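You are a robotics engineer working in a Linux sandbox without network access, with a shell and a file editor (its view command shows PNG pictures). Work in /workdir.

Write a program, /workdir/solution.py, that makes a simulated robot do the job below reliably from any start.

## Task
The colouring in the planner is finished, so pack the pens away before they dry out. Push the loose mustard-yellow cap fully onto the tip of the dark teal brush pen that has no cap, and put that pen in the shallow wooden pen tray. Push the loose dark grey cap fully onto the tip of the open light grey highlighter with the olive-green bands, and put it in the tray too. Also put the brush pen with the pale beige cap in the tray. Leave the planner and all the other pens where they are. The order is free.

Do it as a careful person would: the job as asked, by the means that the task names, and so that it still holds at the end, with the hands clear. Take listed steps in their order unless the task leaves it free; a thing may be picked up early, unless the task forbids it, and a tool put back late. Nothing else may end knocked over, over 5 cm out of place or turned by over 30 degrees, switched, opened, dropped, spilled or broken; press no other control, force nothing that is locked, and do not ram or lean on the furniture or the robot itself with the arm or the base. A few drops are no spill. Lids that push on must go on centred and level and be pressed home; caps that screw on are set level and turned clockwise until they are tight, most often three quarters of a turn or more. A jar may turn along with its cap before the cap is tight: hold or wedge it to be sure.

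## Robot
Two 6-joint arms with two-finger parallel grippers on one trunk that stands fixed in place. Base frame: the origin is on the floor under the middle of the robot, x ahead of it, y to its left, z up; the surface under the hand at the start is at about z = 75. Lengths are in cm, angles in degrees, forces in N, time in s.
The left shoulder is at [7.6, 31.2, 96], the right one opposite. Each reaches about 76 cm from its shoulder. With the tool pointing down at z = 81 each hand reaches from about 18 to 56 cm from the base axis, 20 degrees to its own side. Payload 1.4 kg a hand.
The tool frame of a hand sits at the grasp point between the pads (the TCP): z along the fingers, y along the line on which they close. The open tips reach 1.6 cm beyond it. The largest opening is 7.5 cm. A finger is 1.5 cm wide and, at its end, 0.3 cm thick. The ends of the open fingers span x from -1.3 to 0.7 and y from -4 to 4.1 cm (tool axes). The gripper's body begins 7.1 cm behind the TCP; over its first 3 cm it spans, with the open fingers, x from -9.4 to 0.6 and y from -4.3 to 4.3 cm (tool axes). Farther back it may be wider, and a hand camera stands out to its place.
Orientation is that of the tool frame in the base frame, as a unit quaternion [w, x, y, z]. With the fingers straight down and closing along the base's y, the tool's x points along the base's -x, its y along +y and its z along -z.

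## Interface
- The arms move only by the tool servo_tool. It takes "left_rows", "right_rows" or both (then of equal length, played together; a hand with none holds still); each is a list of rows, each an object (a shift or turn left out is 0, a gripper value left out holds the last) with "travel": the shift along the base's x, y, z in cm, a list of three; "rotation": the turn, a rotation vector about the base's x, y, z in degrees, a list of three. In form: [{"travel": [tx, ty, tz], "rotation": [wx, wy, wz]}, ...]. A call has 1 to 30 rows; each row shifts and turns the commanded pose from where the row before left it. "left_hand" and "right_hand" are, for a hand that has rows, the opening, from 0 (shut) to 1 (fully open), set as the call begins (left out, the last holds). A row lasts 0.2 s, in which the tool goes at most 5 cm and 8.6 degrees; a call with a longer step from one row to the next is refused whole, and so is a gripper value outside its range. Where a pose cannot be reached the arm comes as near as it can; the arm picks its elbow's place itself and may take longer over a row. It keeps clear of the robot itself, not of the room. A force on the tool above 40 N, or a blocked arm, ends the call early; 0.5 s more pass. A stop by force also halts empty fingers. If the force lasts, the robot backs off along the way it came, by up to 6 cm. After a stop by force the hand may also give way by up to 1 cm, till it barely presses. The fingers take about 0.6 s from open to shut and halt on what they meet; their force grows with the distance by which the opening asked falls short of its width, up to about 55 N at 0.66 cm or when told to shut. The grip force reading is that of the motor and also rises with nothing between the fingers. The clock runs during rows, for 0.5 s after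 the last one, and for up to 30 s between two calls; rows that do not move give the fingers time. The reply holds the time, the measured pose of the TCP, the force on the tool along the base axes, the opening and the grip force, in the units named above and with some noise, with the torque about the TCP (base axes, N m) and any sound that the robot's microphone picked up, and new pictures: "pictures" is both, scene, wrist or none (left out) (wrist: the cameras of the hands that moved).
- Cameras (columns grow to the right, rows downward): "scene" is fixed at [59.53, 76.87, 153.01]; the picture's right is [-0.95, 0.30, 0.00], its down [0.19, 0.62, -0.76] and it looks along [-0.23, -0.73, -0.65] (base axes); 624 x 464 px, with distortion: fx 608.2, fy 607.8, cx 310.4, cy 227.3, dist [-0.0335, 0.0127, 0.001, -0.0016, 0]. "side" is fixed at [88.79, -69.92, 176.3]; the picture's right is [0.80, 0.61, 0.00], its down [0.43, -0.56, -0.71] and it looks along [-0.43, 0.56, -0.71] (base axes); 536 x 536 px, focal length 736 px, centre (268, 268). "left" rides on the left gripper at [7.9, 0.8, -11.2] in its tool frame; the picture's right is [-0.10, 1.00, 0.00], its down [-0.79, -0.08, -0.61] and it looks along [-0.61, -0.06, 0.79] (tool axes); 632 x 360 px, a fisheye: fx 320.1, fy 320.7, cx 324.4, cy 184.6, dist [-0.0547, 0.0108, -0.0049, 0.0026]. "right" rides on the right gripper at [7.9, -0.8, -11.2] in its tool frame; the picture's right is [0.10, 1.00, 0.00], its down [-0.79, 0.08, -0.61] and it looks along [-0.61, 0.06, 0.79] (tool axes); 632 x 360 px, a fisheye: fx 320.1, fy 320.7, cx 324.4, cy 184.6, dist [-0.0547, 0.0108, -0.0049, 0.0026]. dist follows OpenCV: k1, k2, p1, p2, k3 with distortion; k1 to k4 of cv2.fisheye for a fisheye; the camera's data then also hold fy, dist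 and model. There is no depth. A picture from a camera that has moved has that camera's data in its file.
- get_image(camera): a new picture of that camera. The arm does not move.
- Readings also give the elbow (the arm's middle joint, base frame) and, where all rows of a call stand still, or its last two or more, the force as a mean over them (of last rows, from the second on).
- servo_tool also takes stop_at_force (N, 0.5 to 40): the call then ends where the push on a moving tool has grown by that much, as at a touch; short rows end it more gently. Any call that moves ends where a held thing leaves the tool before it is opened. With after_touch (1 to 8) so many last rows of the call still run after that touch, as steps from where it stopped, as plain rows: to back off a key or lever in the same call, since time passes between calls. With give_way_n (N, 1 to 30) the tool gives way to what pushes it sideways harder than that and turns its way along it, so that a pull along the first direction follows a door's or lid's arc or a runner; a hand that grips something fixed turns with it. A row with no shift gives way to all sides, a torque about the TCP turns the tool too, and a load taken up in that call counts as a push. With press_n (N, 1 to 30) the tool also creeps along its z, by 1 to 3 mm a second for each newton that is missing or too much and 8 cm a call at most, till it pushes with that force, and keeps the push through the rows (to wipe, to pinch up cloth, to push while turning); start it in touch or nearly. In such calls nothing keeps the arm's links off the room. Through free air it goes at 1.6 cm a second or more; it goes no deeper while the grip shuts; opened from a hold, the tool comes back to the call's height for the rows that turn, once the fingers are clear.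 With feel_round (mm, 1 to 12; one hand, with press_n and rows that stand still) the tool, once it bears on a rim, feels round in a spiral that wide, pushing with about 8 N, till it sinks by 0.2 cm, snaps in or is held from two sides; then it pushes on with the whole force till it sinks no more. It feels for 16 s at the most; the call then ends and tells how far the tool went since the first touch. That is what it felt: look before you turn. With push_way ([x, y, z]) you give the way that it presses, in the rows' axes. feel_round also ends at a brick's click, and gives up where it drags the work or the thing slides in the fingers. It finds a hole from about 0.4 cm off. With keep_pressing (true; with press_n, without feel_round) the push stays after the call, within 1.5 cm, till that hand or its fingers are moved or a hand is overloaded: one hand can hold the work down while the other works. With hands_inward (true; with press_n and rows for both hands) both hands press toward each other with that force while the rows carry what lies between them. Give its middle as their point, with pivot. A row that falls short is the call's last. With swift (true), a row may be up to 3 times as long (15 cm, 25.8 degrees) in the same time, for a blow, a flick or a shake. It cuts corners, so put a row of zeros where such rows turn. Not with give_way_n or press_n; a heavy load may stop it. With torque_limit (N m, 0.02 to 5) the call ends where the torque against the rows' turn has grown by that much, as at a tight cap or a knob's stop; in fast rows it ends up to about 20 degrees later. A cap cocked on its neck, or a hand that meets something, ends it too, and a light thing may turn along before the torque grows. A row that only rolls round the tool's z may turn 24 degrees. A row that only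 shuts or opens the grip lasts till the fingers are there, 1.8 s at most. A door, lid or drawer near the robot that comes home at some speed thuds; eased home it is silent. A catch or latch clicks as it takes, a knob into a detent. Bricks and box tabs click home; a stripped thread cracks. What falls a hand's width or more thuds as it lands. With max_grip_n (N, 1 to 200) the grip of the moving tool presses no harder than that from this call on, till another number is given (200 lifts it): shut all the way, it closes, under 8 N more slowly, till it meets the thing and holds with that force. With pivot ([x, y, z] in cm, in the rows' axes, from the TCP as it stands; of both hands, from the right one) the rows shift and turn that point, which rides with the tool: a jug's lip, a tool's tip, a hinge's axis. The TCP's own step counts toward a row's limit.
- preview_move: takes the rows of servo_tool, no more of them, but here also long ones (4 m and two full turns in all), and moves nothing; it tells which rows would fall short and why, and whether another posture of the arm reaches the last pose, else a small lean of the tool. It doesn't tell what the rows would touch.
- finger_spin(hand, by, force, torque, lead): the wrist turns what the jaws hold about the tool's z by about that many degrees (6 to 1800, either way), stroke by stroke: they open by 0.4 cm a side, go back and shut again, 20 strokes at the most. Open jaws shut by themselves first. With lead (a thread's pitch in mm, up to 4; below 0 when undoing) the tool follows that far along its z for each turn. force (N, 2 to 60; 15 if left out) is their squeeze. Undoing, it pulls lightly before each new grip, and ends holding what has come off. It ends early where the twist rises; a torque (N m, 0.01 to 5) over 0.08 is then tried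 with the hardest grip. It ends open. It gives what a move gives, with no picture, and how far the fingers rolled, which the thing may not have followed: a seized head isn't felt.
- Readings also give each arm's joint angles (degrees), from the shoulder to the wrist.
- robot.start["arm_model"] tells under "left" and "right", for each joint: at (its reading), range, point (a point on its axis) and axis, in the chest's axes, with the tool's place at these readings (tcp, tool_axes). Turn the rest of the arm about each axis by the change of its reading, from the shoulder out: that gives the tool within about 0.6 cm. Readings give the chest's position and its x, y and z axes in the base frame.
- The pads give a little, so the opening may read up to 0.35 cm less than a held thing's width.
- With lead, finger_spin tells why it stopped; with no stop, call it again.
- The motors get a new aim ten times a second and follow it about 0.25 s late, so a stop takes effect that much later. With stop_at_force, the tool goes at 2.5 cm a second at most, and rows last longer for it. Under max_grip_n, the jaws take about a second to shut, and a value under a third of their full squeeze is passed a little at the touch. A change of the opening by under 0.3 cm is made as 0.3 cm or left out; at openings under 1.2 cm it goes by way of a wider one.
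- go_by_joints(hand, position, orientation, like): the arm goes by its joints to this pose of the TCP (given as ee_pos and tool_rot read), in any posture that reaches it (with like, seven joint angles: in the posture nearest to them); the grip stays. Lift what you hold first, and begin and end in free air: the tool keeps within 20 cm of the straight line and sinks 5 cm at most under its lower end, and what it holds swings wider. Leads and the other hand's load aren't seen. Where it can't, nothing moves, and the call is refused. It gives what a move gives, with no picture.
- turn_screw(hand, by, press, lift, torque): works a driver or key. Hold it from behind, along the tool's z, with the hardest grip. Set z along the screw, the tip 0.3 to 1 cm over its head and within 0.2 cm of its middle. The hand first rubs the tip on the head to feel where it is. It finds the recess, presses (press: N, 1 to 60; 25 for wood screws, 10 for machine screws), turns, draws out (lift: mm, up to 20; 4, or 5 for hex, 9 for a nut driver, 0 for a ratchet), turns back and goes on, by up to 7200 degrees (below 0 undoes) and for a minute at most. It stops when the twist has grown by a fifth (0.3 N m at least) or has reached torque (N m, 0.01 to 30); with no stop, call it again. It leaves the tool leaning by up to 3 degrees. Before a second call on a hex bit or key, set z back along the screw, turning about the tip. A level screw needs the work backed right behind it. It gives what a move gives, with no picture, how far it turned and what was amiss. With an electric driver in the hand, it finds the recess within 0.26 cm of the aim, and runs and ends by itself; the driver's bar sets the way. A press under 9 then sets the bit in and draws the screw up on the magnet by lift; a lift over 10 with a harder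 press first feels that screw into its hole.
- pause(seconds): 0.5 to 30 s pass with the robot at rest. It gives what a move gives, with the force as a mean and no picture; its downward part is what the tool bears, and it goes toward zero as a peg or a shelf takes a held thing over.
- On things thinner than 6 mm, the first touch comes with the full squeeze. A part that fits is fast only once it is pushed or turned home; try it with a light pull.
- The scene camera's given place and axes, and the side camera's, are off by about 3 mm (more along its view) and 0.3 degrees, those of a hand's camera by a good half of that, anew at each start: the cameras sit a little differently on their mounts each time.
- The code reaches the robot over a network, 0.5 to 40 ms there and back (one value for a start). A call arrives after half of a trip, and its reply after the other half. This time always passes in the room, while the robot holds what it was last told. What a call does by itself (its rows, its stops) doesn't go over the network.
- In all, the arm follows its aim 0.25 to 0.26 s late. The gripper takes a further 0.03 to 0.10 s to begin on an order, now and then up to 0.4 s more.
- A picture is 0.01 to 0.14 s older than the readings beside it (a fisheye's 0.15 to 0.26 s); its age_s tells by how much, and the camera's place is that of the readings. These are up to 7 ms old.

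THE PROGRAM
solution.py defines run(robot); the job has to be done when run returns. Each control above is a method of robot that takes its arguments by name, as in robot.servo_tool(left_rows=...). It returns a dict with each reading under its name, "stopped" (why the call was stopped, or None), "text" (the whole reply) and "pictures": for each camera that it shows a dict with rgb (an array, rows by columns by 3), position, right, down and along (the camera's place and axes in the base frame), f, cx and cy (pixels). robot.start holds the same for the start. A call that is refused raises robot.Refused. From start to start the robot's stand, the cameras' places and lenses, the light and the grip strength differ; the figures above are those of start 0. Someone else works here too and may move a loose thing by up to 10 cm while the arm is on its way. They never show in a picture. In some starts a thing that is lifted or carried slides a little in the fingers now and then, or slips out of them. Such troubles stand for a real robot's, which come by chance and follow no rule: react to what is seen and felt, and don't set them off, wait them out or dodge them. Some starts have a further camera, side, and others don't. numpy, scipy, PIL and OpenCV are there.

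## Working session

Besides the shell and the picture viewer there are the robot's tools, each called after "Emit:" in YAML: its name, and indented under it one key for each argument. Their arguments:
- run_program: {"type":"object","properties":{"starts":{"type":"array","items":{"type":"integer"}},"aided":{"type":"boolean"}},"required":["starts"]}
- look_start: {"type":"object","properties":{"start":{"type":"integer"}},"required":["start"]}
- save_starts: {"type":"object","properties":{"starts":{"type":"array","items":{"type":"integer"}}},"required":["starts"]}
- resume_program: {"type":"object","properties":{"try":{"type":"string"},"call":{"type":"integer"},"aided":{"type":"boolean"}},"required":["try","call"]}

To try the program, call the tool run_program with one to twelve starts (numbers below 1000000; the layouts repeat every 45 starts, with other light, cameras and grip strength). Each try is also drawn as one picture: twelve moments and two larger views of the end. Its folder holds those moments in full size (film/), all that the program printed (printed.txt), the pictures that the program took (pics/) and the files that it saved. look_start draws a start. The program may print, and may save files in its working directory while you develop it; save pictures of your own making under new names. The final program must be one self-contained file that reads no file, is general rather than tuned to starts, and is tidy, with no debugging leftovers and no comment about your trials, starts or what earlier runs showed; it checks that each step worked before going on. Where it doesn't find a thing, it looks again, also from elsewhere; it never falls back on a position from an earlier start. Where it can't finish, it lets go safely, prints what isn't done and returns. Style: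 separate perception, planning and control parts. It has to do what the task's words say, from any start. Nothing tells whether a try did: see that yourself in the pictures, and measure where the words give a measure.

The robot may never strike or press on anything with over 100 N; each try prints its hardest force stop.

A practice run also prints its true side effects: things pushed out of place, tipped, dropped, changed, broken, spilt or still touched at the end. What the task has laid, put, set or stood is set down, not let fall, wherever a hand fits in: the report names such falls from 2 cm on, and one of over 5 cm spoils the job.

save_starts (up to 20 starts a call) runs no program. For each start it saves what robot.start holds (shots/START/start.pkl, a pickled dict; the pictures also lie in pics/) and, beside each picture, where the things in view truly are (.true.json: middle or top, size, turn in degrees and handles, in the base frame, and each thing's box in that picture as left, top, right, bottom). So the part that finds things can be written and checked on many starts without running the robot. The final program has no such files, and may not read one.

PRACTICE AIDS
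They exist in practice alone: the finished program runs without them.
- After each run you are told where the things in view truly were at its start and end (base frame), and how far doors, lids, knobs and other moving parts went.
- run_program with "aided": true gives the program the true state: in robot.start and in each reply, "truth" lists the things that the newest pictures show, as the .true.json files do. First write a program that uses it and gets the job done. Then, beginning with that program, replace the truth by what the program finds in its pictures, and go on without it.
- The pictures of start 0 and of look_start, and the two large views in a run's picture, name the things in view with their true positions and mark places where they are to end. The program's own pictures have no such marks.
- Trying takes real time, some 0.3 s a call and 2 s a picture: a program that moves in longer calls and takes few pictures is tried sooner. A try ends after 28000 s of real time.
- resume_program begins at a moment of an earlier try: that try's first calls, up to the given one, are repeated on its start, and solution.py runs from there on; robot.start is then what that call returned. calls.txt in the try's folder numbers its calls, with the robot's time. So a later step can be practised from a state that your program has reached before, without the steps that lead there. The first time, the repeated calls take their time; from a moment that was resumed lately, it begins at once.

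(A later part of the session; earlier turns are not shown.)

```bash
cd /workdir; cat src/c_things.py
```

```text
# ======================================================================
# Perception: pens, caps and the tray
# ======================================================================


def ramp(value, off, on):
    return np.clip((value - off) / (on - off), 0, 1)


def shade(tints, colour):
    """How well tints fit a named colour, from 0 to 1."""
    blue, green, light = np.moveaxis(tints, -1, 0)
    if colour == "warm":
        return ramp(blue, 0.6, 0.38)
    if colour == "wood":
        return ramp(blue, 0.27, 0.19) * ramp(blue, -0.42, -0.28) * ramp(green - 0.25 * blue, -0.14, -0.07) * ramp(light, -1, -0.8)
    if colour == "teal":
        return ramp(blue, 0.4, 0.65) * ramp(green, 0.22, 0.34) * ramp(light, 0.05, -0.12)
    if colour == "light":
        return ramp(blue, 0.4, 0.6) * ramp(green, 0.42, 0.34) * ramp(light, -0.6, -0.35) * ramp(light, 0.42, 0.3)
    if colour == "banded":
        return ramp(blue, 0.7, 0.45) * ramp(green, 0.08, 0.14) * ramp(light, -0.6, -0.35)
    if colour == "dark":
        return ramp(blue - 0.45 * light, 0.4, 0.6) * ramp(green - 0.35 * blue, 0.13, 0.07) * ramp(light, 0.0, -0.2)
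    if colour == "mustard":
        return ramp(blue, -0.1, -0.3)
    return ramp(blue, 0.16, 0.28) * ramp(blue, 0.62, 0.5) * ramp(green, -0.05, 0.02) * ramp(light, -0.75, -0.5)


def blend(views, points):
    """The views' tints at these points, the sharpest views counting most, and whether any view shows them."""
    total, weights = np.zeros(points.shape), np.full(points.shape[:-1], 1e-9)
    for view in views:
        pixels, coarse = view.project(points), view.coarseness(points)
        weight = view.sees(pixels) * (coarse < 0.35) / (coarse + 0.05) ** 4
        total += view.sample(view.tints, pixels) * weight[..., None]
        weights += weight
    return total / weights[..., None], weights > 1e-6


def likeness(rod, tints_at, least=0.0, lenient=False):
    """How well each of an array of places shows the rod's colours, with bare flanks.  `tints_at` gives tints
    and visibility at points.  To be `lenient` is to let parts be hidden, and one of them look wrong."""
    kind, score = rod.kind, np.ones(len(rod.front))
    flanks = [(0.2 * kind.length, 0.9 * kind.length, "warm", side * (kind.radius + 0.6)) for side in (-1, 1)]
    for first, last, colour, offset in [part + (0.0,) for part in kind.colours] + flanks:
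        alive = np.flatnonzero(score > least)
        if not len(alive):
            break
        points = Rod(kind, rod.front[alive], rod.way[alive]).along(np.linspace(first, last, 7))
        across = unit(np.cross(rod.way[alive], UP))[:, None]
        fits = []
        for shift in (-0.42, 0.0, 0.42) if colour == "mustard" else (offset,):
            tints, seen = tints_at(points + shift * across)
            fits.append(np.where(seen, shade(tints, colour), 0.85 * lenient or 0.7 * (colour in ("warm", "wood"))))
        score[alive] *= np.clip(np.max(fits, 0).mean(1) / (0.4 if colour == "banded" else 0.85), 0.45 * lenient, 1)
    return score


def best_apart(rods, scores, least, count=6):
    """The best few of an array of places, no two of them alike."""
    chosen, scores = [], scores.copy()
    while len(chosen) < count and len(scores) and scores.max() > least:
        near = (norm(rods.front - rods.front[scores.argmax()]) < 2.5) & (rods.way @ rods.way[scores.argmax()] > 0.8)
        top = near & (scores > 0.9 * scores.max())
        chosen.append(Rod(rods.kind, rods.front[top].mean(0), unit(rods.way[top].mean(0))))
        scores[near] = 0
    return chosen


def upright_likeness(rod, views):
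    """How well each of an array of places shows a standing cap, with bare table on both its sides."""
    total, weights = np.zeros(len(rod.front)), np.full(len(rod.front), 1e-9)
    points = rod.along(np.linspace(0.5, rod.kind.length - 0.1, 5))
    for view in views if len(points) else ():
        across = unit(np.cross(points - view.eye, UP)) * (rod.kind.radius + 0.75)
        pixels = view.project(np.stack([points, points + across, points - across]))
        tints = view.sample(view.tints, pixels)
        weight = view.sees(pixels).all((0, 2)) / (view.coarseness(rod.front) + 0.05) ** 2
        total += weight * shade(tints[0], rod.kind.colours[0][2]).mean(1) * shade(tints[1:], "wood").mean(2).prod(0)
        weights += weight
    return total / weights


SCAN_STEP = 0.025


def scan(view, kind, centres, ways, reach):
    """The steps from wood toward the kind's colour along lines through the centres; NaN where the view shows none."""
    offsets = np.arange(-reach - 0.4, reach + 0.41, SCAN_STEP)
    pixels = view.project(centres[:, None] + offsets[:, None] * ways[:, None])
    blur = np.clip(0.6 / np.median(norm(np.diff(pixels, axis=1))), 2.0, 5.0)
    blue = view.sample(view.tints, pixels) @ [1.0, 0.0, -kind.darkness]
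    steps = 3.5 * blur * ndimage.gaussian_filter1d(blue, blur, axis=1, order=1)
    return offsets, np.where(ndimage.minimum_filter1d(view.sees(pixels), 9, axis=1), steps, np.nan)


def centre_of_step(offsets, steps, near):
    weights = np.maximum(np.nan_to_num(steps), 0) ** 2 * (np.abs(offsets - near[:, None]) < 0.17) + 1e-12
    return (weights * offsets).sum(1) / weights.sum(1)


def outline_cues(rod, view, reach, free):
    """Where the view shows the rod's middle line: (place on the rod, normal, offset along it) for each
    station at which both edges show, and the number of stations in view."""
    stations = np.array([(s, np.interp(s, (a, b), (ra, rb)), sign) for a, b, ra, rb, sign in rod.kind.outline
                         for s in np.arange(a, b + 0.01, 0.2)])
    back, radius, sign = stations.T
    centres = rod.at(back)
    normals = unit(np.cross(centres - view.eye, rod.way))
    offsets, lead = scan(view, rod.kind, centres - radius[:, None] * normals, normals, reach)
    _, trail = scan(view, rod.kind, centres + radius[:, None] * normals, normals, reach)
    lead, trail = lead * sign[:, None], -trail * sign[:, None]
    shown = ~np.isnan(lead + trail)[:, len(offsets) // 2] & (angle_between(centres - view.eye, rod.way) % 168 > 12)
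    shown &= (free[0] < back) & (back < free[1])
    both = np.nan_to_num(np.minimum(ndimage.maximum_filter1d(np.nan_to_num(lead), 5, axis=1),
                                    ndimage.maximum_filter1d(np.nan_to_num(trail), 5, axis=1)))
    both *= np.abs(offsets) <= reach
    near = offsets[both.argmax(1)]
    found = (centre_of_step(offsets, lead, near) + centre_of_step(offsets, trail, near)) / 2
    good = shown & (both.max(1) > 0.16)
    return back[good], normals[good], found[good], shown.sum()


def step_cues(rod, view, reach):
    """Where the view shows the rod's ends and colour borders, in the form that outline_cues gives."""
    back, radius, sign, end = np.array(rod.kind.steps, float).T
    sight = unit(rod.at(back) - view.eye)
    sideways = unit(np.cross(sight, rod.way))
    facing = unit(np.cross(sideways, rod.way))
    facing *= -np.sign(dot(facing, sight))[:, None]
    face_shows = (end > 0) & ((sight @ rod.way < 0) == (back < 1))
    points = rod.at(back) + facing * np.where(face_shows, -radius, radius)[:, None]
    normals = unit(rod.way - sight * (sight @ rod.way)[:, None])
    slant = normals @ rod.way
    steps = 0
    for share in (-0.35, 0.0, 0.35):
        offsets, line = scan(view, rod.kind, points + share * radius[:, None] * sideways, normals, reach)
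        steps = steps - line * sign[:, None] / 3
    shifts = offsets[np.abs(offsets) <= reach]
    together = sum(np.interp(shifts * k, offsets, np.clip(np.nan_to_num(line), -0.3, 0.8)) for k, line in zip(slant, steps))
    near = shifts[np.argmax(together - 0.1 * (shifts / reach) ** 2)] * slant
    found = centre_of_step(offsets, steps, near)
    strength = np.array([np.interp(at, offsets, line) for at, line in zip(found, steps)])
    good = np.nan_to_num(strength) > 0.2
    return back[good], normals[good], found[good]


@dataclass
class Fit:
    """A rod as the views show it: the share of its visible outline that was found, that outline's length
    in each view, and the number of ends and borders that fix it lengthwise."""

    rod: Rod
    support: float
    lengths: np.ndarray
    anchors: int

    @property
    def good(self):
        return self.support > 0.5 and self.lengths.sum() > 0.5 and self.anchors > 0


def fit_rod(rod, views, pivot, across, spread, reach=(0.8, 1.3), free=(-1, np.inf)):
    """Refine a rod's place.  `spread` is the doubt about the given one at `pivot` (back from the front):
    lengthwise, along `across` and square to both in cm, then of its direction those two ways in degrees.
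    `reach` is how far to seek sideways and lengthwise, `free` the stretch of its outline that nothing covers."""
    across = unit(across - rod.way * (across @ rod.way))
    frame = np.array([rod.way, across, np.cross(rod.way, across)])
    spread = np.r_[spread[:3], np.radians(spread[3:])]
    origin, state = rod.at(pivot), np.zeros(5)
    for sideways, lengthwise in (reach, (0.6 * reach[0], reach[1]), (0.25, 0.4), (0.2, 0.25)):
        cues, shown = [], 0
        for number, view in enumerate(views):
            *line, count = outline_cues(rod, view, sideways, free)
            shown += count
            steps = step_cues(rod, view, lengthwise) if reach[1] else ()
            for found, mark, error in ((line, number, 2.0), (steps, -1, 1.0)):
                error *= 0.012 + 0.2 * norm(origin - view.eye) / view.lens[0, 0]
                cues += [(back, *normal, offset, error, mark) for back, normal, offset in zip(*found)]
        if not cues:
            return Fit(rod, 0.0, np.zeros(len(views)), 0)
        cues = np.array(cues)
        normals, (offsets, errors, marks) = cues[:, 1:4] @ frame.T, cues[:, 4:].T
        slope = np.c_[normals, normals[:, 1:] * (pivot - cues[:, :1])]
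        wanted = offsets + slope @ state
        for tolerance in sideways * np.array([2, 1, 0.5, 0.25, 0.2]):
            trust = 1 / errors**2 / (1 + ((wanted - slope @ state) / max(tolerance, 0.07)) ** 2) ** 2
            state = np.linalg.solve((slope.T * trust) @ slope + np.diag(spread**-2), (slope.T * trust) @ wanted)
        way = unit(np.r_[1, state[3:]] @ frame)
        rod = Rod(rod.kind, origin + state[:3] @ frame + pivot * way, way)
    agree = np.abs(wanted - slope @ state) < np.where(marks < 0, 0.25, 0.08 + errors)
    lengths = 0.2 * np.array([(agree & (marks == number)).sum() for number in range(len(views))])
    return Fit(rod, min((agree & (marks >= 0)).sum() / max(shown, 1), 1.0), lengths, int((agree & (marks < 0)).sum()))


def fit_resting(rod, views, level=True):
    """Refine a rod at rest.  Unless it is known to be `level`, its height and slope are found too."""
    if rod.standing:
        fit = fit_rod(rod, views, 0.0, direction(0), (0.02, 1, 1, 0.1, 0.1))
        fit.rod = Rod(rod.kind, fit.rod.front, DOWN)
        return fit
    height, slope = (0.002, 0.01) if level else (0.7, 4)
    return fit_rod(rod, views, rod.kind.length / 2, np.cross(rod.way, UP), (1.5, 1, height, 8, slope))


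def fit_held(held, view):
    """Refine a rod that the pads hold by their own hand's view, which tells how far it has slid along itself."""
    fits = []
    for slide in (0.0, -0.7, 0.7, -1.4, 1.4):
        rod = Rod(held.kind, held.at(slide), held.way).carried(view.tcp, view.tool)
        fit = fit_rod(rod, [view], held.pad_place + slide, view.tool[:, 1], (0.5, 0.1, 0.002, 1.0, 0.01), (0.5, 0.45))
        fits.append((fit.good * (fit.anchors + 4 * fit.support - 0.4 * abs(slide)), fit))
    return max(fits, key=lambda entry: entry[0])[1]


def fit_facing(held, own, other, covered):
    """Refine a rod that the pads hold by both hands' views; its front is `covered` this far.  It is taken
    to have swung between the pads only if the other hand's view shows that beyond doubt."""
    rod, free = held.carried(own.tcp, own.tool), (covered, held.pad_place - 0.85)
    steady, swung = (fit_rod(rod, [own, other], 1.0, own.tool[:, 1], (0.002, 1.5, 1.5, 3.0, swing), (1.2, 0), free)
                     for swing in (0.3, 12.0))
    return swung if swung.lengths[1] > 1.3 and angle_between(swung.rod.way, steady.rod.way) > 4.5 else steady


def is_bare(view, place):
    """Whether the view shows nothing but wood where a rod is to lie."""
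    points = place.spine(15)[:, None] + np.array([-0.5, 0.0, 0.5])[:, None] * unit(np.cross(place.way, UP))
    tints, seen = blend([view], points)
    return ((shade(tints, "warm") < 0.5) & seen).sum() < 4


def find_rim(views, guess, reach, swing):
    """The tray near a guess, by the light stripe of its rim, and how plainly its second faintest side shows."""
    step, best = 0.1, (-np.inf, guess, 0.0)
    half = np.round((Tray.INNER + Tray.WALL / 2) / step).astype(int)
    span = int(reach / step)
    along, across = np.meshgrid(*[np.arange(-n - span - 8, n + span + 9) * step for n in half], indexing="ij")
    for heading in guess.heading + swing:
        frame = Tray(guess.middle, heading)
        points = frame.point(along, across, Tray.RIM_Z)
        ridges, weights = np.zeros((2,) + along.shape), np.zeros(along.shape)
        for view in views:
            pixels = view.project(points)
            tints = view.sample(view.tints, pixels)
            light = tints[..., 2]
            weight = ndimage.minimum_filter(view.sees(pixels), 11) / (view.coarseness(points) + 0.1) ** 2
            for axis in (0, 1):
                top, side = ndimage.uniform_filter1d(light, 4, axis, origin=0), ndimage.uniform_filter1d(light, 3, axis)
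                top = (top + np.roll(top, -1, axis)) / 2
                rises = np.clip([top - np.roll(side, shift, axis) for shift in (-4, 4)], -0.2, 0.35)
                ridges[axis] += weight * rises.mean(0) * shade(tints, "warm")
            weights += weight
        sums, counts = [], []
        for axis in (0, 1):
            for store, raster in ((sums, ridges[axis] / (weights + 1e-9)), (counts, (weights > 0) * 1.0)):
                line = ndimage.uniform_filter1d(raster, 2 * half[1 - axis] - 9, 1 - axis)
                for sign in (-1, 1):
                    i, j = half + 8 + sign * half * np.eye(2, dtype=int)[axis]
                    store.append(line[i:i + 2 * span + 1, j:j + 2 * span + 1])
        score = np.sum(sums, 0)
        cell = np.unravel_index(score.argmax(), score.shape)
        if score[cell] > best[0]:
            plain = np.sort([s[cell] / max(c[cell], 0.15) for s, c in zip(sums, counts)])[1]
            best = score[cell], Tray(frame.point(*((np.array(cell) - span) * step), 0)[:2], heading), plain
    return best[1:]


def points_forward(rod, views):
    """Whether an open pen shows slimmer at its supposed tip than at its other end."""
    first, _, slim, full, _ = rod.kind.outline[0]
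    if full - slim < 0.1:
        return True
    back = np.r_[first, first + 0.25, rod.kind.length - 0.3 - np.linspace(0, 1, 5)]
    tints, seen = blend(views, rod.at(back)[:, None] + np.linspace(-0.7, 0.7, 15)[:, None] * np.cross(rod.way, UP))
    bulk = np.clip(tints[..., 0], 0, 1).sum(1)
    return not seen.all() or bulk[:2].mean() < bulk[2:].mean()


SURE = 0.25


def recognise(rod, views):
    """A resting rod refined by the views, and how surely they show it there, from 0 to 1.
    One view is taken for a close look at a known thing: it need not show all of it, and tells nothing of its height."""
    close = len(views) == 1
    fit = fit_resting(rod, views, close)
    if not fit.good or not (close or points_forward(fit.rod, views)):
        return fit.rod, 0.0
    if rod.standing:
        return fit.rod, fit.support * upright_likeness(fit.rod.as_array, views)[0]
    return fit.rod, fit.support * likeness(fit.rod.as_array, lambda points: blend(views, points), lenient=close)[0]


class TableMap:
    """What a set of views shows at the height of a lying pen."""

    HEIGHT = TABLE_Z + 0.6

    def __init__(self, views):
        self.views, self.plan = views, Plan(0.2)
        self.tints, self.seen = blend(views, self.plan.points(self.HEIGHT))
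        wood = ndimage.binary_opening((shade(self.tints, "wood") > 0.5) & self.seen, np.ones((5, 5)))
        patches, _ = ndimage.label(wood)
        self.bare = wood & (np.bincount(patches.ravel())[patches] * self.plan.step**2 > 40)
        self.on_table = ndimage.distance_transform_edt(~self.bare) * self.plan.step < 1.6

    def tints_at(self, points):
        return self.plan.lookup(self.tints, points), self.plan.lookup(self.seen, points)

    def shows(self, rod):
        """Whether the views are sharp enough at a rod's place to tell if it is there."""
        points = rod.spine()
        return np.any([view.sees(view.project(points)) & (view.coarseness(points) < 0.16) for view in self.views], 0).all()

    def lying(self, kind, allowed):
        """Rough places at which a thing of this kind may lie."""
        first, last, colour = kind.colours[0]
        seeds = self.plan.points(self.HEIGHT)[(shade(self.tints, colour) > 0.6) & self.seen & allowed]
        seeds = seeds[::len(seeds) // 6000 + 1]
        ways = direction(np.arange(0, 360, 2 if kind.length > 10 else 6))
        fronts = seeds[:, None] + ways * (first + last) / 2
        rods = Rod(kind, fronts.reshape(-1, 3), np.tile(ways, (len(seeds), 1)))
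        likely = shade(self.tints_at(rods.at(first))[0], colour) * shade(self.tints_at(rods.at(last))[0], colour) > 0.1
        rods = Rod(kind, rods.front[likely], rods.way[likely])
        return best_apart(rods, likeness(rods, self.tints_at, 0.2), 0.2)

    def standing(self, kind, allowed):
        """Rough places at which a cap of this kind may stand on its mouth."""
        tops = self.plan.points(TABLE_Z + kind.length - 0.2)
        tints, seen = blend(self.views, tops)
        fronts = tops[(shade(tints, kind.colours[0][2]) > 0.4) & seen & allowed] - (kind.length - 0.2) * UP
        rods = Rod(kind, fronts, np.tile(DOWN, (len(fronts), 1)))
        return best_apart(rods, upright_likeness(rods, self.views), 0.2)

    def find(self, kind, tray):
        """The likeliest thing of this kind outside the tray's own row of pens, and how surely it is one."""
        allowed = self.on_table & ~tray.taken(self.plan.xy)
        guesses = self.lying(kind, allowed) + (self.standing(kind, allowed) if kind is GREY_CAP else [])
        found = [recognise(guess, self.views) for guess in guesses]
        return max(found, key=lambda entry: entry[1], default=(None, 0.0))

    def find_tray(self):
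        """The tray, found from the row of teal pens in it, or None."""
        teal = shade(self.tints, "teal") * self.seen
        cell = np.unravel_index(ndimage.gaussian_filter(teal, 4 / self.plan.step).argmax(), teal.shape)
        row = np.r_[self.plan.xy[cell], Tray.RIM_Z]
        gx, gy = np.gradient(ndimage.gaussian_filter(teal, 1)) * (norm(self.plan.xy - row[:2]) < 6)
        heading = np.degrees(np.arctan2(-2 * (gx * gy).sum(), (gy**2 - gx**2).sum())) / 2
        views = sorted(self.views, key=lambda view: view.coarseness(row) + 1 - view.sees(view.project(row)))[:4]
        tray, _ = find_rim(views, Tray(row[:2], heading), 8.0, np.arange(-3, 3.1, 1.5))
        tray, plain = find_rim(views, tray, 0.6, np.arange(-1.5, 1.6, 0.5))
        if plain < 0.06:
            return None
        if tray.local(row)[1] < 0:
            tray.heading += 180
        across = np.arange(-Tray.INNER[1], Tray.INNER[1], 0.1)
        points = tray.point(np.linspace(-6, 2, 17)[:, None], across, Tray.FLOOR_Z + 0.5)
        pens = shade(blend(views, points)[0], "teal").mean(0) > 0.5
        tray.edge = across[pens.argmax()] - 0.1
        return tray


class Scene:
    """What is known of the table: the tray, the job's things that are at rest, and the room among the others."""

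    def __init__(self):
        self.tray, self.tray_views, self.rods, self.plan = None, [], {}, Plan(0.2)
        self.bare = np.zeros(self.plan.shape, bool)
        self.spacing = np.zeros(self.plan.shape)

    def update(self, table, kinds):
        """Take in a new map, and seek the things of these kinds in it."""
        tray = table.find_tray()
        if tray is not None:
            self.move_tray(tray)
            self.tray_views = table.views
        if self.tray is None:
            return
        found = []
        for kind in kinds:
            again = recognise(self.rods[kind], table.views) if kind in self.rods else (None, 0.0)
            found.append(again if again[1] > SURE else table.find(kind, self.tray))
        self.rods = {kind: rod for kind, rod in self.rods.items() if not table.shows(rod)}
        for rod, sureness in sorted(found, key=lambda entry: -entry[1]):
            if sureness > SURE and all(other.distance(rod.middle) > 0 for other in self.rods.values() if other.kind is not rod.kind):
                self.rods[rod.kind] = self.settled(rod, table.views)
        points = self.plan.points(TABLE_Z)
        self.bare = np.where(table.seen, table.bare, self.bare) | (self.tray.inside(points) > -1.2)
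        for rod in self.rods.values():
            self.bare |= rod.distance(points) < (3.0 if rod.standing else 0.85)
        self.spacing = ndimage.distance_transform_edt(self.bare) * self.plan.step

    def settled(self, rod, views):
        """The rod refitted as lying level, unless something props it up."""
        height = self.floor(rod.middle) + rod.kind.radius
        if rod.standing or rod.middle[2] > height + 0.75 or abs(rod.way[2]) > 0.04 + 0.25 / rod.kind.length:
            return rod
        return fit_resting(Rod(rod.kind, np.r_[rod.front[:2], height], unit(rod.way * [1, 1, 0])), views).rod

    def move_tray(self, tray):
        """Note where the tray now is; what lay in it has gone along."""
        if self.tray is not None:
            tray.edge = self.tray.edge
            for kind, rod in self.rods.items():
                if self.tray.inside(rod.middle) > 0:
                    self.rods[kind] = rod.in_hand(*self.tray.frame).carried(*tray.frame)
        self.tray = tray

    def tray_stays(self, view):
        """Whether a view shows the tray's own row of pens where the last survey did, if it shows the row at all."""
        along, across = grid(np.arange(-11, 11.1, 0.3), np.arange(self.tray.edge - 0.3, Tray.INNER[1] + 1.5, 0.3))
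        points = self.tray.point(along, across, Tray.FLOOR_Z + 0.7)
        before, known = blend(self.tray_views, points)
        shifts = np.transpose(grid(*[np.arange(-3, 3.1, 0.3)] * 2, [0]))
        now, seen = blend([view], points + shifts[:, None])
        seen = (seen & known)[..., None]
        before, now = (seen * (tints - (seen * tints).sum(1, keepdims=True) / (seen.sum(1, keepdims=True) + 1e-9))
                       for tints in (before, now))
        match = (before * now).sum((1, 2)) / np.sqrt((before**2).sum((1, 2)) * (now**2).sum((1, 2)) + 1e-9)
        match[seen.mean((1, 2)) < 0.15] = 0
        return not match.any() or match[norm(shifts) < 1].max() > max(0.45, match.max() - 0.08)

    def floor(self, points):
        return np.where(self.tray.inside(points) > 0, Tray.FLOOR_Z, TABLE_Z)

    def room(self, points, ignoring=None):
        """The level distance from each point to the nearest thing, wall or edge."""
        inside = self.tray.inside(points)
        within = np.minimum(inside, self.tray.edge - self.tray.local(points)[..., 1])
        room = np.where(inside > 0, within, np.minimum(self.plan.lookup(self.spacing, points), -inside - Tray.WALL))
        for kind, rod in self.rods.items():
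            if kind is not ignoring:
                room = np.minimum(room, rod.distance(points))
        return room

    def packed(self, kind):
        rod = self.rods.get(kind)
        return rod is not None and self.tray.inside(rod.spine()).min() > -1.2 and rod.spine()[:, 2].max() < Tray.RIM_Z
```

```bash
cd /workdir; cat src/d_planning.py src/e_control.py
```

```text
# ======================================================================
# Planning
# ======================================================================

HOVER = 4.3
CLEAR_Z = TABLE_Z + 4.4
TIP_X, TIP_Z = 0.72, 1.57
PICK_ROLLS = np.array([-10.0, 0.0, 10.0])
PUT_ROLLS = np.array([-15.0, -8.0, 0.0, 8.0, 15.0])
REGRIP_COST = 4.0


def holding_pose(held, rod, roll):
    """The TCP and tool axes that bring a rod in the hand to this place, with the hand rolled about it."""
    fingers = unit(UP - held.way * held.way[2])
    tool = hand_axes(rod.way, roll) @ np.array([held.way, np.cross(fingers, held.way), fingers])
    return rod.front - tool @ held.front, tool


def to_base(tcp, tool, points):
    return tcp[..., None, :] + points @ np.swapaxes(tool, -1, -2)


def fingertips(tcp, tool, opening):
    return to_base(tcp, tool, np.transpose(grid([-TIP_X, TIP_X], np.array([-1, 1]) * (opening / 2 + 0.15), [TIP_Z])))


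def lowest(tcp, tool, held, opening):
    """The height of the lowest point of a hand and its load."""
    low = (to_base(tcp, tool, HAND_BALLS[:, :3])[..., 2] - HAND_BALLS[:, 3]).min(-1)
    low = np.minimum(low, fingertips(tcp, tool, opening)[..., 2].min(-1))
    return low if held is None else np.minimum(low, held.carried(tcp, tool).spine(2)[..., 2].min(-1) - held.kind.radius)


def figure(kin, q, held):
    """Centres and radii of balls round an arm and its load."""
    if held is None:
        return kin.body(q), BODY_RADII
    return np.concatenate([kin.body(q), held.carried(*kin.pose(q)).spine(9)], -2), np.r_[BODY_RADII, np.full(9, 0.8)]


def gap_between(centres, radii, others, other_radii):
    gaps = norm(centres[..., :, None, :] - others[..., None, :, :]) - radii[:, None] - other_radii
    return gaps.min((-1, -2))


def gap_to_room(scene, centres, radii, ignoring=None):
    """How far balls stay from the robot's platform and from caps that stand upright."""
    gaps = norm(np.maximum(np.maximum(PLATFORM[0] - centres, centres - PLATFORM[1]), 0))
    for rod in scene.rods.values():
        if rod.standing and rod.kind is not ignoring:
            gaps = np.minimum(gaps, norm(centres - rod.at(rod.kind.length - 0.5)) - 1.2)
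    return (gaps - radii).min(-1)


def penalty(value, least, weight):
    """A cost that rises as a margin shrinks, and is endless below the least one allowed."""
    return np.where(value > least, weight / np.maximum(value, least), np.inf)


def posture_cost(scene, kin, tcp, tool, ignoring):
    """How near each pose comes to the arm's limits and to the room; endless if it cannot be taken."""
    margin = np.minimum(kin.margin(kin.joints(tcp, tool)), kin.margin(kin.joints(tcp + HOVER * UP, tool)))
    cost, fine = np.full(margin.shape, np.inf), margin > 3
    centres, radii = to_base(tcp[fine], tool[fine], HAND_BALLS[:, :3]), HAND_BALLS[:, 3].copy()
    radii[:FINGER_BALLS] += 0.7
    above = (centres[..., 2] - radii)[..., FINGER_BALLS:].min(-1) - Tray.RIM_Z
    beside = np.minimum(*[gap_to_room(scene, centres + lift * UP, radii, ignoring) for lift in (0, HOVER)])
    cost[fine] = penalty(margin[fine] - 2, 1, 8) + penalty(np.minimum(above, beside), 0.6, 1)
    return cost


def reach(scene, kin, held, places, rolls):
    """For a rod in the hand and each of an array of resting places: the cost, and the hand's best roll."""
    if places.standing:
        rolls = np.arange(-180.0, 180, 10)
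    tcp, tool = holding_pose(held, Rod(held.kind, places.front[:, None], places.way[:, None]), rolls)
    cost = posture_cost(scene, kin, tcp, tool, held.kind) + (0 if places.standing else (rolls / 15) ** 2)
    room = np.maximum(scene.room(places.at(held.pad_place), held.kind), 0.2)
    return cost.min(1) + 1 / room + 10 * np.maximum(1.3 - room, 0), rolls[cost.argmin(1)]


def resting_pose(scene, held, place, roll):
    """The pose of a hand whose load is at a resting place, with the fingertips not below the floor."""
    tcp, tool = holding_pose(held, place, roll)
    tips = fingertips(tcp, tool, 2 * held.kind.radius)[:, 2].min()
    return tcp + max(scene.floor(place.middle) - tips, 0) * UP, tool


def resting_places(scene, kind, middles, ways):
    """Places for a lying rod, and the least room along each."""
    middles = middles * [1, 1, 0] + (scene.floor(middles) + kind.radius)[:, None] * UP
    places = Rod(kind, middles + ways * kind.length / 2, ways)
    return places, scene.room(places.spine(int(kind.length) + 1), kind).min(1)


def staging_places(scene, rod, upright):
    """Free places at which to put a thing down for another grip, and a cost for each."""
    kind = rod.kind
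    x, y, heading = grid(np.arange(20, 52, 2), np.arange(-38, 39, 2), [0] if upright else np.arange(0, 360, 20))
    if upright:
        places = Rod(kind, np.c_[x, y, np.full(len(x), TABLE_Z)], np.tile(DOWN, (len(x), 1)))
        room = np.where(scene.tray.inside(places.front) < 0, scene.room(places.front, kind) - 1.5, 0)
    else:
        places, room = resting_places(scene, kind, np.c_[x, y, 0 * x], direction(heading))
    cost = penalty(np.minimum(room, 4), 1.7, 4) + 0.02 * norm(places.middle - rod.middle) + 3 * upright
    free = np.isfinite(cost)
    return places.pick(free), cost[free]


def tray_places(scene, kind):
    """Free places for a pen in the tray, and a cost for each that spreads three pens evenly."""
    tray, wall = scene.tray, -Tray.INNER[1]
    slots = wall + (tray.edge - wall) * np.array([0.22, 0.5, 0.78])
    slack = np.clip(Tray.INNER[0] - kind.length / 2 - 1.5, 0, 2)
    along, across, sense = grid(np.unique([-slack, 0, slack]), np.linspace(slots[0] - 0.7, slots[2] + 0.7, 21), [-1, 1])
    places, _ = resting_places(scene, kind, tray.point(along, across, 0), sense[:, None] * tray.axes[0])
    room = scene.room(places.along(np.linspace(2.5, kind.length - 2.5, 7)), kind).min(1)
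    return places, penalty(room, 0.9, 1) + 3 * np.abs(across[:, None] - slots).min(1) + 0.1 * np.abs(along)


def dipped(place, end, shift):
    """A pen over its place, shifted toward its front (end 1) or its rear (-1), with that end dipped to the floor."""
    half, way = place.kind.length / 2, unit(place.way - 0.085 * end * UP)
    middle = place.middle + end * shift * place.way + (half * abs(way[2]) + 0.15) * UP
    return Rod(place.kind, middle + half * way, way)


@dataclass
class Hold:
    """A way to take a thing: the arm, the thing's place in the hand, and a cost for the hand's lean."""

    arm: object
    held: Rod
    cost: float


def holds_for(arms, kind, upright):
    """The holds worth trying."""
    for arm in arms:
        if upright:
            for lean in (50, 60):
                way = direction(0, lean)
                yield Hold(arm, Rod(kind, 0.8 * UP + (kind.length - 0.55) * way, way), (lean - 50) / 20)
            continue
        backs = {kind.grip, kind.length / 2} | ({0.7 * kind.length} if kind.length > 10 else set())
        for back, sense, lean in zip(*grid(sorted(backs), [1, -1], [-33, -24, -12, 0, 12])):
            way = direction(0, lean)
            depth = TIP_Z + (TIP_X * abs(way[2]) - kind.radius) / way[0]
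            yield Hold(arm, Rod(kind, depth * UP + back * sense * way, sense * way), (lean / 30) ** 2)


def capping_cost(held, pair):
    """How well a hold suits pushing the cap on: the front must be free, and on the camera's side of the hand."""
    back = held.pad_place
    least, most = (pair.depth + 0.85, held.kind.grip + 1.2) if held.kind is pair.pen else (1.9, held.kind.length)
    fits = held.kind in (pair.pen, pair.cap) and held.way[0] > 0 and held.way[2] > -0.45 and least < back < most
    return 2 * abs(back - held.kind.grip) if fits else np.inf


@dataclass
class Step:
    """The next hold for a thing.  With `places` it is to be put down again; `onward` is the cost from each."""

    cost: float
    hold: Hold
    places: Rod = None
    onward: np.ndarray = None


class Routes:
    """What it costs to take a resting thing with each hold, where it is and at each place where it could be put."""

    def __init__(self, scene, arms, rod, scatter):
        self.scene, self.holds = scene, list(holds_for(arms, rod.kind, rod.standing))
        self.places, self.place_cost = staging_places(scene, rod, rod.standing)
        self.now = scatter(self.costs(rod.as_array)[:, 0] + [hold.cost for hold in self.holds])
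        self.staged = None

    def costs(self, places):
        return np.array([reach(self.scene, hold.arm.kin, hold.held, places, PICK_ROLLS)[0] for hold in self.holds])

    def best(self, wish):
        """The first step of the cheapest route to a hold, each of which `wish` gives a cost."""
        goal = value = np.array([wish(hold) for hold in self.holds])
        onward = None
        if (self.now + goal).min() > REGRIP_COST + 2 and len(self.place_cost):
            if self.staged is None:
                self.staged = self.costs(self.places)
            leaning = np.array([hold.cost for hold in self.holds])
            for _ in range(2):
                onward = (self.staged + (value + leaning)[:, None]).min(0) + self.place_cost + REGRIP_COST
                value = np.minimum(goal, (self.staged + onward).min(1))
        best = (self.now + value).argmin()
        staging = (self.places, onward) if value[best] < goal[best] else ()
        return Step(self.now[best] + value[best], self.holds[best], *staging)


MEETING_ROLLS = np.arange(-70.0, 71, 10)
PUSH = 18.0
MOST_LAG = 9.4  # the servo takes an arm for blocked whose TCP is much farther behind its aim
STAND_OFF = 2.5


@dataclass
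class Meeting:
    """Where pen and cap are brought together: the pen's tip, its direction, and the rolls of both hands.
    The pen's hand has role 0, the cap's has role 1."""

    tip: np.ndarray
    way: np.ndarray
    rolls: tuple

    def push(self, role):
        return self.way * (1 - 2 * role)

    def pose(self, held, role, gap=0.0):
        """A hand's pose with its load's front this far short of the meeting point."""
        return holding_pose(held, Rod(held.kind, self.tip - gap * self.push(role), self.push(role)), self.rolls[role])


def pushing_cost(scene, arm, meeting, role, gap):
    """The cost of each of an array of meetings for one arm: its limits, the strain of the push,
    the height, and whether its camera sees the meeting against bare wood."""
    kin, (tcp, tool) = arm.kin, meeting.pose(arm.held, role, gap)
    q = kin.joints(tcp, tool)
    cost = np.full(q.shape[:-1], np.inf)
    fine = kin.margin(q) > 6
    tcp, tool, q = tcp[fine], tool[fine], q[fine]
    way, tip = (np.broadcast_to(v, fine.shape + (3,))[fine] for v in (meeting.push(role), meeting.tip))
    aim = q + kin.strain(q, PUSH * way, tip)
    aimed = kin.pose(aim)
    eye = to_base(tcp + gap * way, tool, np.array([[7.9, 0, -11.2]]))
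    rays = tip[:, None] + np.array([-4.0, -2, 0, 2, 4])[:, None] * way[:, None] - eye
    behind = eye + rays * (TABLE_Z - eye[..., 2:]) / np.minimum(rays[..., 2:], -1e-3)
    ends = tcp, tcp - (STAND_OFF + 1 - gap) * role * way
    cost[fine] = (np.maximum(*[posture_cost(scene, kin, end, tool, None) for end in ends])
                  + penalty(kin.margin(aim), 3, 6) + penalty(MOST_LAG - norm(aimed[0] - tcp), 0.1, 2)
                  + penalty(gap_to_room(scene, to_base(*aimed, HAND_BALLS[:, :3]), HAND_BALLS[:, 3]), 1.2, 2)
                  + penalty(np.minimum(*[lowest(end, tool, arm.held, 3.0) for end in ends]) - Tray.RIM_Z, 1.0, 1)
                  + (np.abs(aim - q).max(-1) / 16) ** 4 + np.clip(1.5 - scene.room(behind), 0, 1.5).sum(-1))
    return cost


def plan_meeting(scene, arms, pair, scatter):
    """The best meeting for the pen's arm and the cap's arm, or None."""
    x, y, z, heading, rise = grid(np.arange(22, 47, 3), np.arange(-30, 31, 3), TABLE_Z + np.array([4.6, 7]),
                                  np.arange(0, 360, 15), [-15, 0, 15])
    free = ~scene.tray.taken(np.c_[x, y, z])
    tips, ways, gaps = np.c_[x, y, z][free], direction(heading, rise)[free], (0.0, -pair.depth)
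    place_cost = scatter(0.3 * (tips[:, 2] - TABLE_Z) + np.maximum(2.5 - scene.room(tips), 0))
    everywhere = Meeting(tips[:, None], ways[:, None], (MEETING_ROLLS,) * 2)
    costs = [pushing_cost(scene, arm, everywhere, role, gaps[role]) for role, arm in enumerate(arms)]

    sample = Meeting(np.zeros(3), direction(0), (MEETING_ROLLS[:, None], MEETING_ROLLS[None]))
    hands = [to_base(*sample.pose(arm.held, role, gaps[role]), HAND_BALLS[:, :3]) for role, arm in enumerate(arms)]
    apart = np.abs(MEETING_ROLLS[:, None] + MEETING_ROLLS)
    together = penalty(gap_between(hands[0], HAND_BALLS[:, 3], hands[1], HAND_BALLS[:, 3]), 0.3, 1)
    together += np.where(apart >= 50, ((apart - 90) / 25) ** 2, np.inf)

    usable = np.flatnonzero(np.isfinite(costs[0].min(1) + costs[1].min(1)))
    total = (costs[0] + place_cost[:, None])[usable, :, None] + costs[1][usable, None] + together
    ranked = np.argsort(total, axis=None)[:min(3000, np.isfinite(total).sum())]
    meetings = (Meeting(tips[usable[place]], ways[usable[place]], (MEETING_ROLLS[first], MEETING_ROLLS[second]))
                for place, first, second in zip(*np.unravel_index(ranked, total.shape)))
    meetings = itertools.islice((meeting for meeting in meetings if arms_stay_apart(arms, meeting, gaps)), 60)
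    return next((meeting for meeting in meetings if arms_get_there(scene, arms, meeting)), None)


def arms_stay_apart(arms, meeting, gaps):
    """Whether the arms keep clear of each other at a meeting, and so do the poses that they aim for in the push."""
    bodies = []
    for role, arm in enumerate(arms):
        q = arm.kin.joints(*meeting.pose(arm.held, role, gaps[role]))
        strain = arm.kin.strain(q, PUSH * meeting.push(role), meeting.tip)
        bodies.append(arm.kin.body(q + np.array([0, 0.5, 1.0])[:, None] * strain)[:, FINGER_BALLS:])
    radii = BODY_RADII[FINGER_BALLS:]
    return (gap_between(bodies[0], radii, bodies[1], radii) > [1.0, 0.0, -0.5]).all()


def arms_get_there(scene, arms, meeting):
    """Whether there is a way to a meeting for the pen's arm, and then one for the cap's."""
    arms = [copy.copy(arm) for arm in arms]
    for role, arm in enumerate(arms):
        goal = arm.kin.joints(*meeting.pose(arm.held, role, role * STAND_OFF))
        if plan_path(scene, arm, arms[1 - role], goal) is None:
            return False
        arm.q = goal
    return True


DETOURS = sorted(np.transpose(grid([0, 3, 6, 10, -4], [0, 2.5, 6, 11], [0, 6, 12])), key=lambda d: np.abs(d) @ [1, 2, 1])


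def plan_path(scene, arm, other, goal):
    """Joint angles that lead an arm to `goal` above the things on the table, or None.  The joints turn evenly,
    on a detour outward, upward or to the arm's own side where something is in the way; only near its ends
    may the path be as tight as they are."""
    kin = arm.kin
    length = max(np.abs(goal - arm.q).max() / 6, norm(kin.pose(goal)[0] - arm.pose[0]) / 2.5)
    share = np.linspace(0, 1, int(length) + 3)[:, None]
    plain, tool = kin.pose(arm.q + share * (goal - arm.q))
    ways = np.stack(np.broadcast_arrays(unit((plain - kin.foot) * [1, 1, 0]), UP, [0, arm.sign, 0]), -1)
    obstacle = figure(other.kin, other.q, other.held)
    if gap_between(*figure(kin, goal, arm.held), *obstacle) < 0.3:
        return None
    for detour in DETOURS:
        tcp = plain + np.sin(np.pi * share) * (ways @ detour)
        tcp[:, 2] += np.maximum(CLEAR_Z - lowest(tcp, tool, arm.held, arm.opening), 0)
        path = kin.joints(tcp, tool)
        balls = figure(kin, path, arm.held)
        slack = np.array([gap_to_room(scene, *balls) - 1.2, gap_between(*balls, *obstacle) - 2.5, kin.margin(path) / 3 - 1])
        near_ends = [slack[:, [end]] - 0.15 + 0.25 * norm(tcp - tcp[end]) for end in (0, -1)]
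        if (slack >= np.minimum(np.minimum(*near_ends), 0)).all():
            return np.vstack([path, goal])
    return None


# ======================================================================
# Control
# ======================================================================

FULL_OPENING = 7.5
DRAG = np.array([0.28, 0.62, 0.31, 0.3, 0.32, 0.28])  # by which friction keeps each joint behind its aim


class Trouble(Exception):
    """A step did not work out; the table has to be looked at again."""


class Arm:
    """One arm: its measured joint angles `q`, its commanded ones `aim`, and the rod that it holds, in tool axes.
    A joint comes to rest short of its aim by `bias`, and by `drag` against the way that it moved."""

    def __init__(self, start, side):
        self.side, self.sign = side, 1 if side == "left" else -1
        self.kin, self.held = Kinematics(start, side), None
        self.read(start)
        self.aim, self.bias, self.drag, self.lessons = self.q, np.zeros(6), DRAG, 0

    def read(self, reply):
        tool = Rotation.from_quat(np.roll(reply[self.side + "_tool_rot"], -1)).as_matrix()
        self.q = self.kin.read_joints(np.array(reply[self.side + "_ee_pos"]), tool)
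        self.opening = reply[self.side + "_grip_width"]

    @property
    def pose(self):
        return self.kin.pose(self.q)

    @property
    def load(self):
        return self.held.carried(*self.pose)

    @property
    def grips(self):
        return -0.45 < self.opening - 2 * self.held.kind.radius < 0.55

    def sight_load(self, view):
        """Note by the hand's own view how its load now sits."""
        fit = fit_held(self.held, view)
        if fit.good:
            self.held = fit.rod.in_hand(*self.pose)

    def learn(self, goal, way):
        """Correct bias and drag by what a short move missed; most so in a new posture."""
        gain, self.lessons = max(0.6 - 0.1 * self.lessons, 0.3), self.lessons + 1
        self.bias = np.clip(self.bias + gain * (goal - self.q), -2, 2)
        self.drag = np.clip(self.drag + gain / 3 * (goal - self.q) * way, 0.7 * DRAG, 1.5 * DRAG)

    def regain_aim(self):
        """In free air: correct an aim of which track was lost at a stop.  Gives whether it was."""
        astray = np.abs(self.aim - self.q).max() > 2
        if astray:
            self.aim, self.bias = self.q, np.zeros(6)
        return astray

    def rows(self, path, pace):
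        """Servo rows that take the commanded pose through these joint angles, each within a pace and a swing."""
        tcps, tools, _, _ = self.kin.chain(np.vstack([self.aim, path]))
        rows = []
        for shift, spin in zip(np.diff(tcps, axis=0), turn_vector(tools[1:] @ np.swapaxes(tools[:-1], 1, 2))):
            count = int(max(norm(shift) / pace, norm(spin) / 7.5)) + 1
            rows += [{"travel": (shift / count).tolist(), "rotation": (spin / count).tolist()}] * count
        return rows


class Rig:
    """Both arms' motions and cameras."""

    def __init__(self, robot, scene):
        self.robot, self.scene, self.heard = robot, scene, []
        self.arms = Arm(robot.start, "left"), Arm(robot.start, "right")

    def other(self, arm):
        return self.arms[arm is self.arms[0]]

    def read(self, reply):
        for arm in self.arms:
            arm.read(reply)
        return reply

    def play(self, paths, pace=3.5, rest=2, opening=None):
        """Run the arms' commanded poses along their paths together."""
        rows = {arm: arm.rows(path, pace) for arm, path in paths.items()}
        leads = {arm: arm.aim - arm.q for arm in paths}
        total = max(map(len, rows.values())) + rest
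        for first in range(0, total, 30):
            call = {arm.side + "_rows": (own + [{}] * total)[first:min(first + 30, total)] for arm, own in rows.items()}
            if opening is not None:
                call.update({arm.side + "_hand": opening / FULL_OPENING for arm in paths})
            try:
                reply = self.read(self.robot.servo_tool(**call))
            except self.robot.Refused as refusal:
                reply = {"stopped": str(refusal)}
            self.heard += str(reply.get("heard") or "").split()
            if reply["stopped"] or "out of reach" in reply["text"]:
                for arm in paths:
                    arm.aim = arm.q if reply["stopped"] else arm.q + leads[arm]
                raise Trouble(f"a move was cut short: {reply['stopped'] or 'out of reach'}")
        for arm, path in paths.items():
            arm.aim = path[-1]

    def check_grips(self):
        """Make sure that whatever is meant to be held still is."""
        lost = [arm for arm in self.arms if arm.held and not arm.grips]
        names = " and the ".join(arm.held.kind.name for arm in lost)
        for arm in lost:
            arm.held = None
        if lost:
            raise Trouble(f"the {names} is not between the fingers")

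    def set_fingers(self, arm, opening):
        self.play({arm: [arm.aim]}, rest=3, opening=opening)

    def let_go(self, arm, wider):
        held, arm.held = arm.held, None
        self.set_fingers(arm, 2 * held.kind.radius + wider)

    def travel(self, arm, tcp, tool, opening=None):
        """Bring a hand to a pose over the things on the table."""
        goal = arm.kin.joints(tcp, tool)
        for _ in range(2):
            path = plan_path(self.scene, arm, self.other(arm), goal) if arm.kin.margin(goal) > 0 else None
            if path is None:
                raise Trouble(f"the {arm.side} hand has no free way")
            self.play({arm: path}, opening=opening)
            self.check_grips()
            arm.lessons = 0
            if not arm.regain_aim():
                return
        raise Trouble(f"the {arm.side} hand fell short")

    def glide(self, arm, tcp, tool, tries=1, tolerance=0.06, opening=None):
        """Move a hand straight to a pose, aiming each joint beyond its friction.  Gives how far off it ends."""
        for _ in range(tries):
            start, attitude = arm.pose
            share = np.linspace(0, 1, int(norm(tcp - start) / 0.8) + 2)[:, None]
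            path = arm.kin.joints(start + share * (tcp - start), turn(share * turn_vector(tool @ attitude.T)) @ attitude)
            if arm.kin.margin(path[-1]) < 0:
                raise Trouble(f"the {arm.side} hand is at the end of its reach")
            way = np.sign(path[-1] - arm.q) * (np.abs(path[-1] - arm.q) > 0.04)
            aims = path + way * arm.drag
            self.play({arm: np.vstack([aims, *[aims[-1]] * 3, path[-1]]) + arm.bias}, rest=0, opening=opening)
            arm.learn(path[-1], way)
            self.check_grips()
            if norm(arm.pose[0] - tcp) < tolerance:
                break
        return arm.pose[0] - tcp

    def touch(self, arm, tcp, tool):
        """Glide toward a pose from which something may keep the hand; nothing is learnt from falling short."""
        learnt = arm.bias, arm.drag, arm.lessons
        off = self.glide(arm, tcp, tool)
        arm.bias, arm.drag, arm.lessons = learnt
        return off

    def shift(self, arm, by):
        tcp, tool = arm.pose
        return self.touch(arm, tcp + by, tool)

    def stand_by(self, arm):
        """Take a hand out of the other's way, to its own side; a load stays low over the table."""
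        tcp, tool = np.array([31.0, 42.0 * arm.sign, TABLE_Z + 18]), hand_axes(direction(180 + 10 * arm.sign))
        if arm.held:
            tcp[2] += CLEAR_Z - lowest(tcp, tool, arm.held, arm.opening)
        if norm(arm.pose[0] - tcp) > 2:
            self.travel(arm, tcp, tool)

    def recover(self):
        """After trouble: note what has been lost, raise both hands, and part them if they are close."""
        for arm in self.arms:
            if arm.held and not arm.grips:
                arm.held = None
        for arm, other in (self.arms, self.arms[::-1]):
            by = max(CLEAR_Z - lowest(*arm.pose, arm.held, arm.opening), 0) * UP
            if gap_between(*figure(arm.kin, arm.q, arm.held), *figure(other.kin, other.q, other.held)) < 2.5:
                wider = by + 2.5 * unit((arm.pose[0] - other.pose[0]) * [1, 1, 0])
                if np.isfinite(posture_cost(self.scene, arm.kin, (arm.pose[0] + wider)[None], arm.pose[1][None], None)):
                    by = wider
            if norm(by) > 0.5:
                with contextlib.suppress(Trouble):
                    self.shift(arm, by)

    def look(self, *arms):
        """New views from these hands' cameras, each with the other arm masked."""
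        reply = self.read(self.robot.servo_tool(**{arm.side + "_rows": [{}] for arm in arms}, pictures="wrist"))
        self.check_grips()
        views = [View(reply["pictures"][arm.side], arm.kin, arm.q, arm.opening) for arm in arms]
        for view, other in zip(views, map(self.other, arms)):
            view.hide_fingers(*other.pose, other.opening, 6)
            view.hide_balls(other.kin.body(other.q)[FINGER_BALLS:], BODY_RADII[FINGER_BALLS:])
        return views
```

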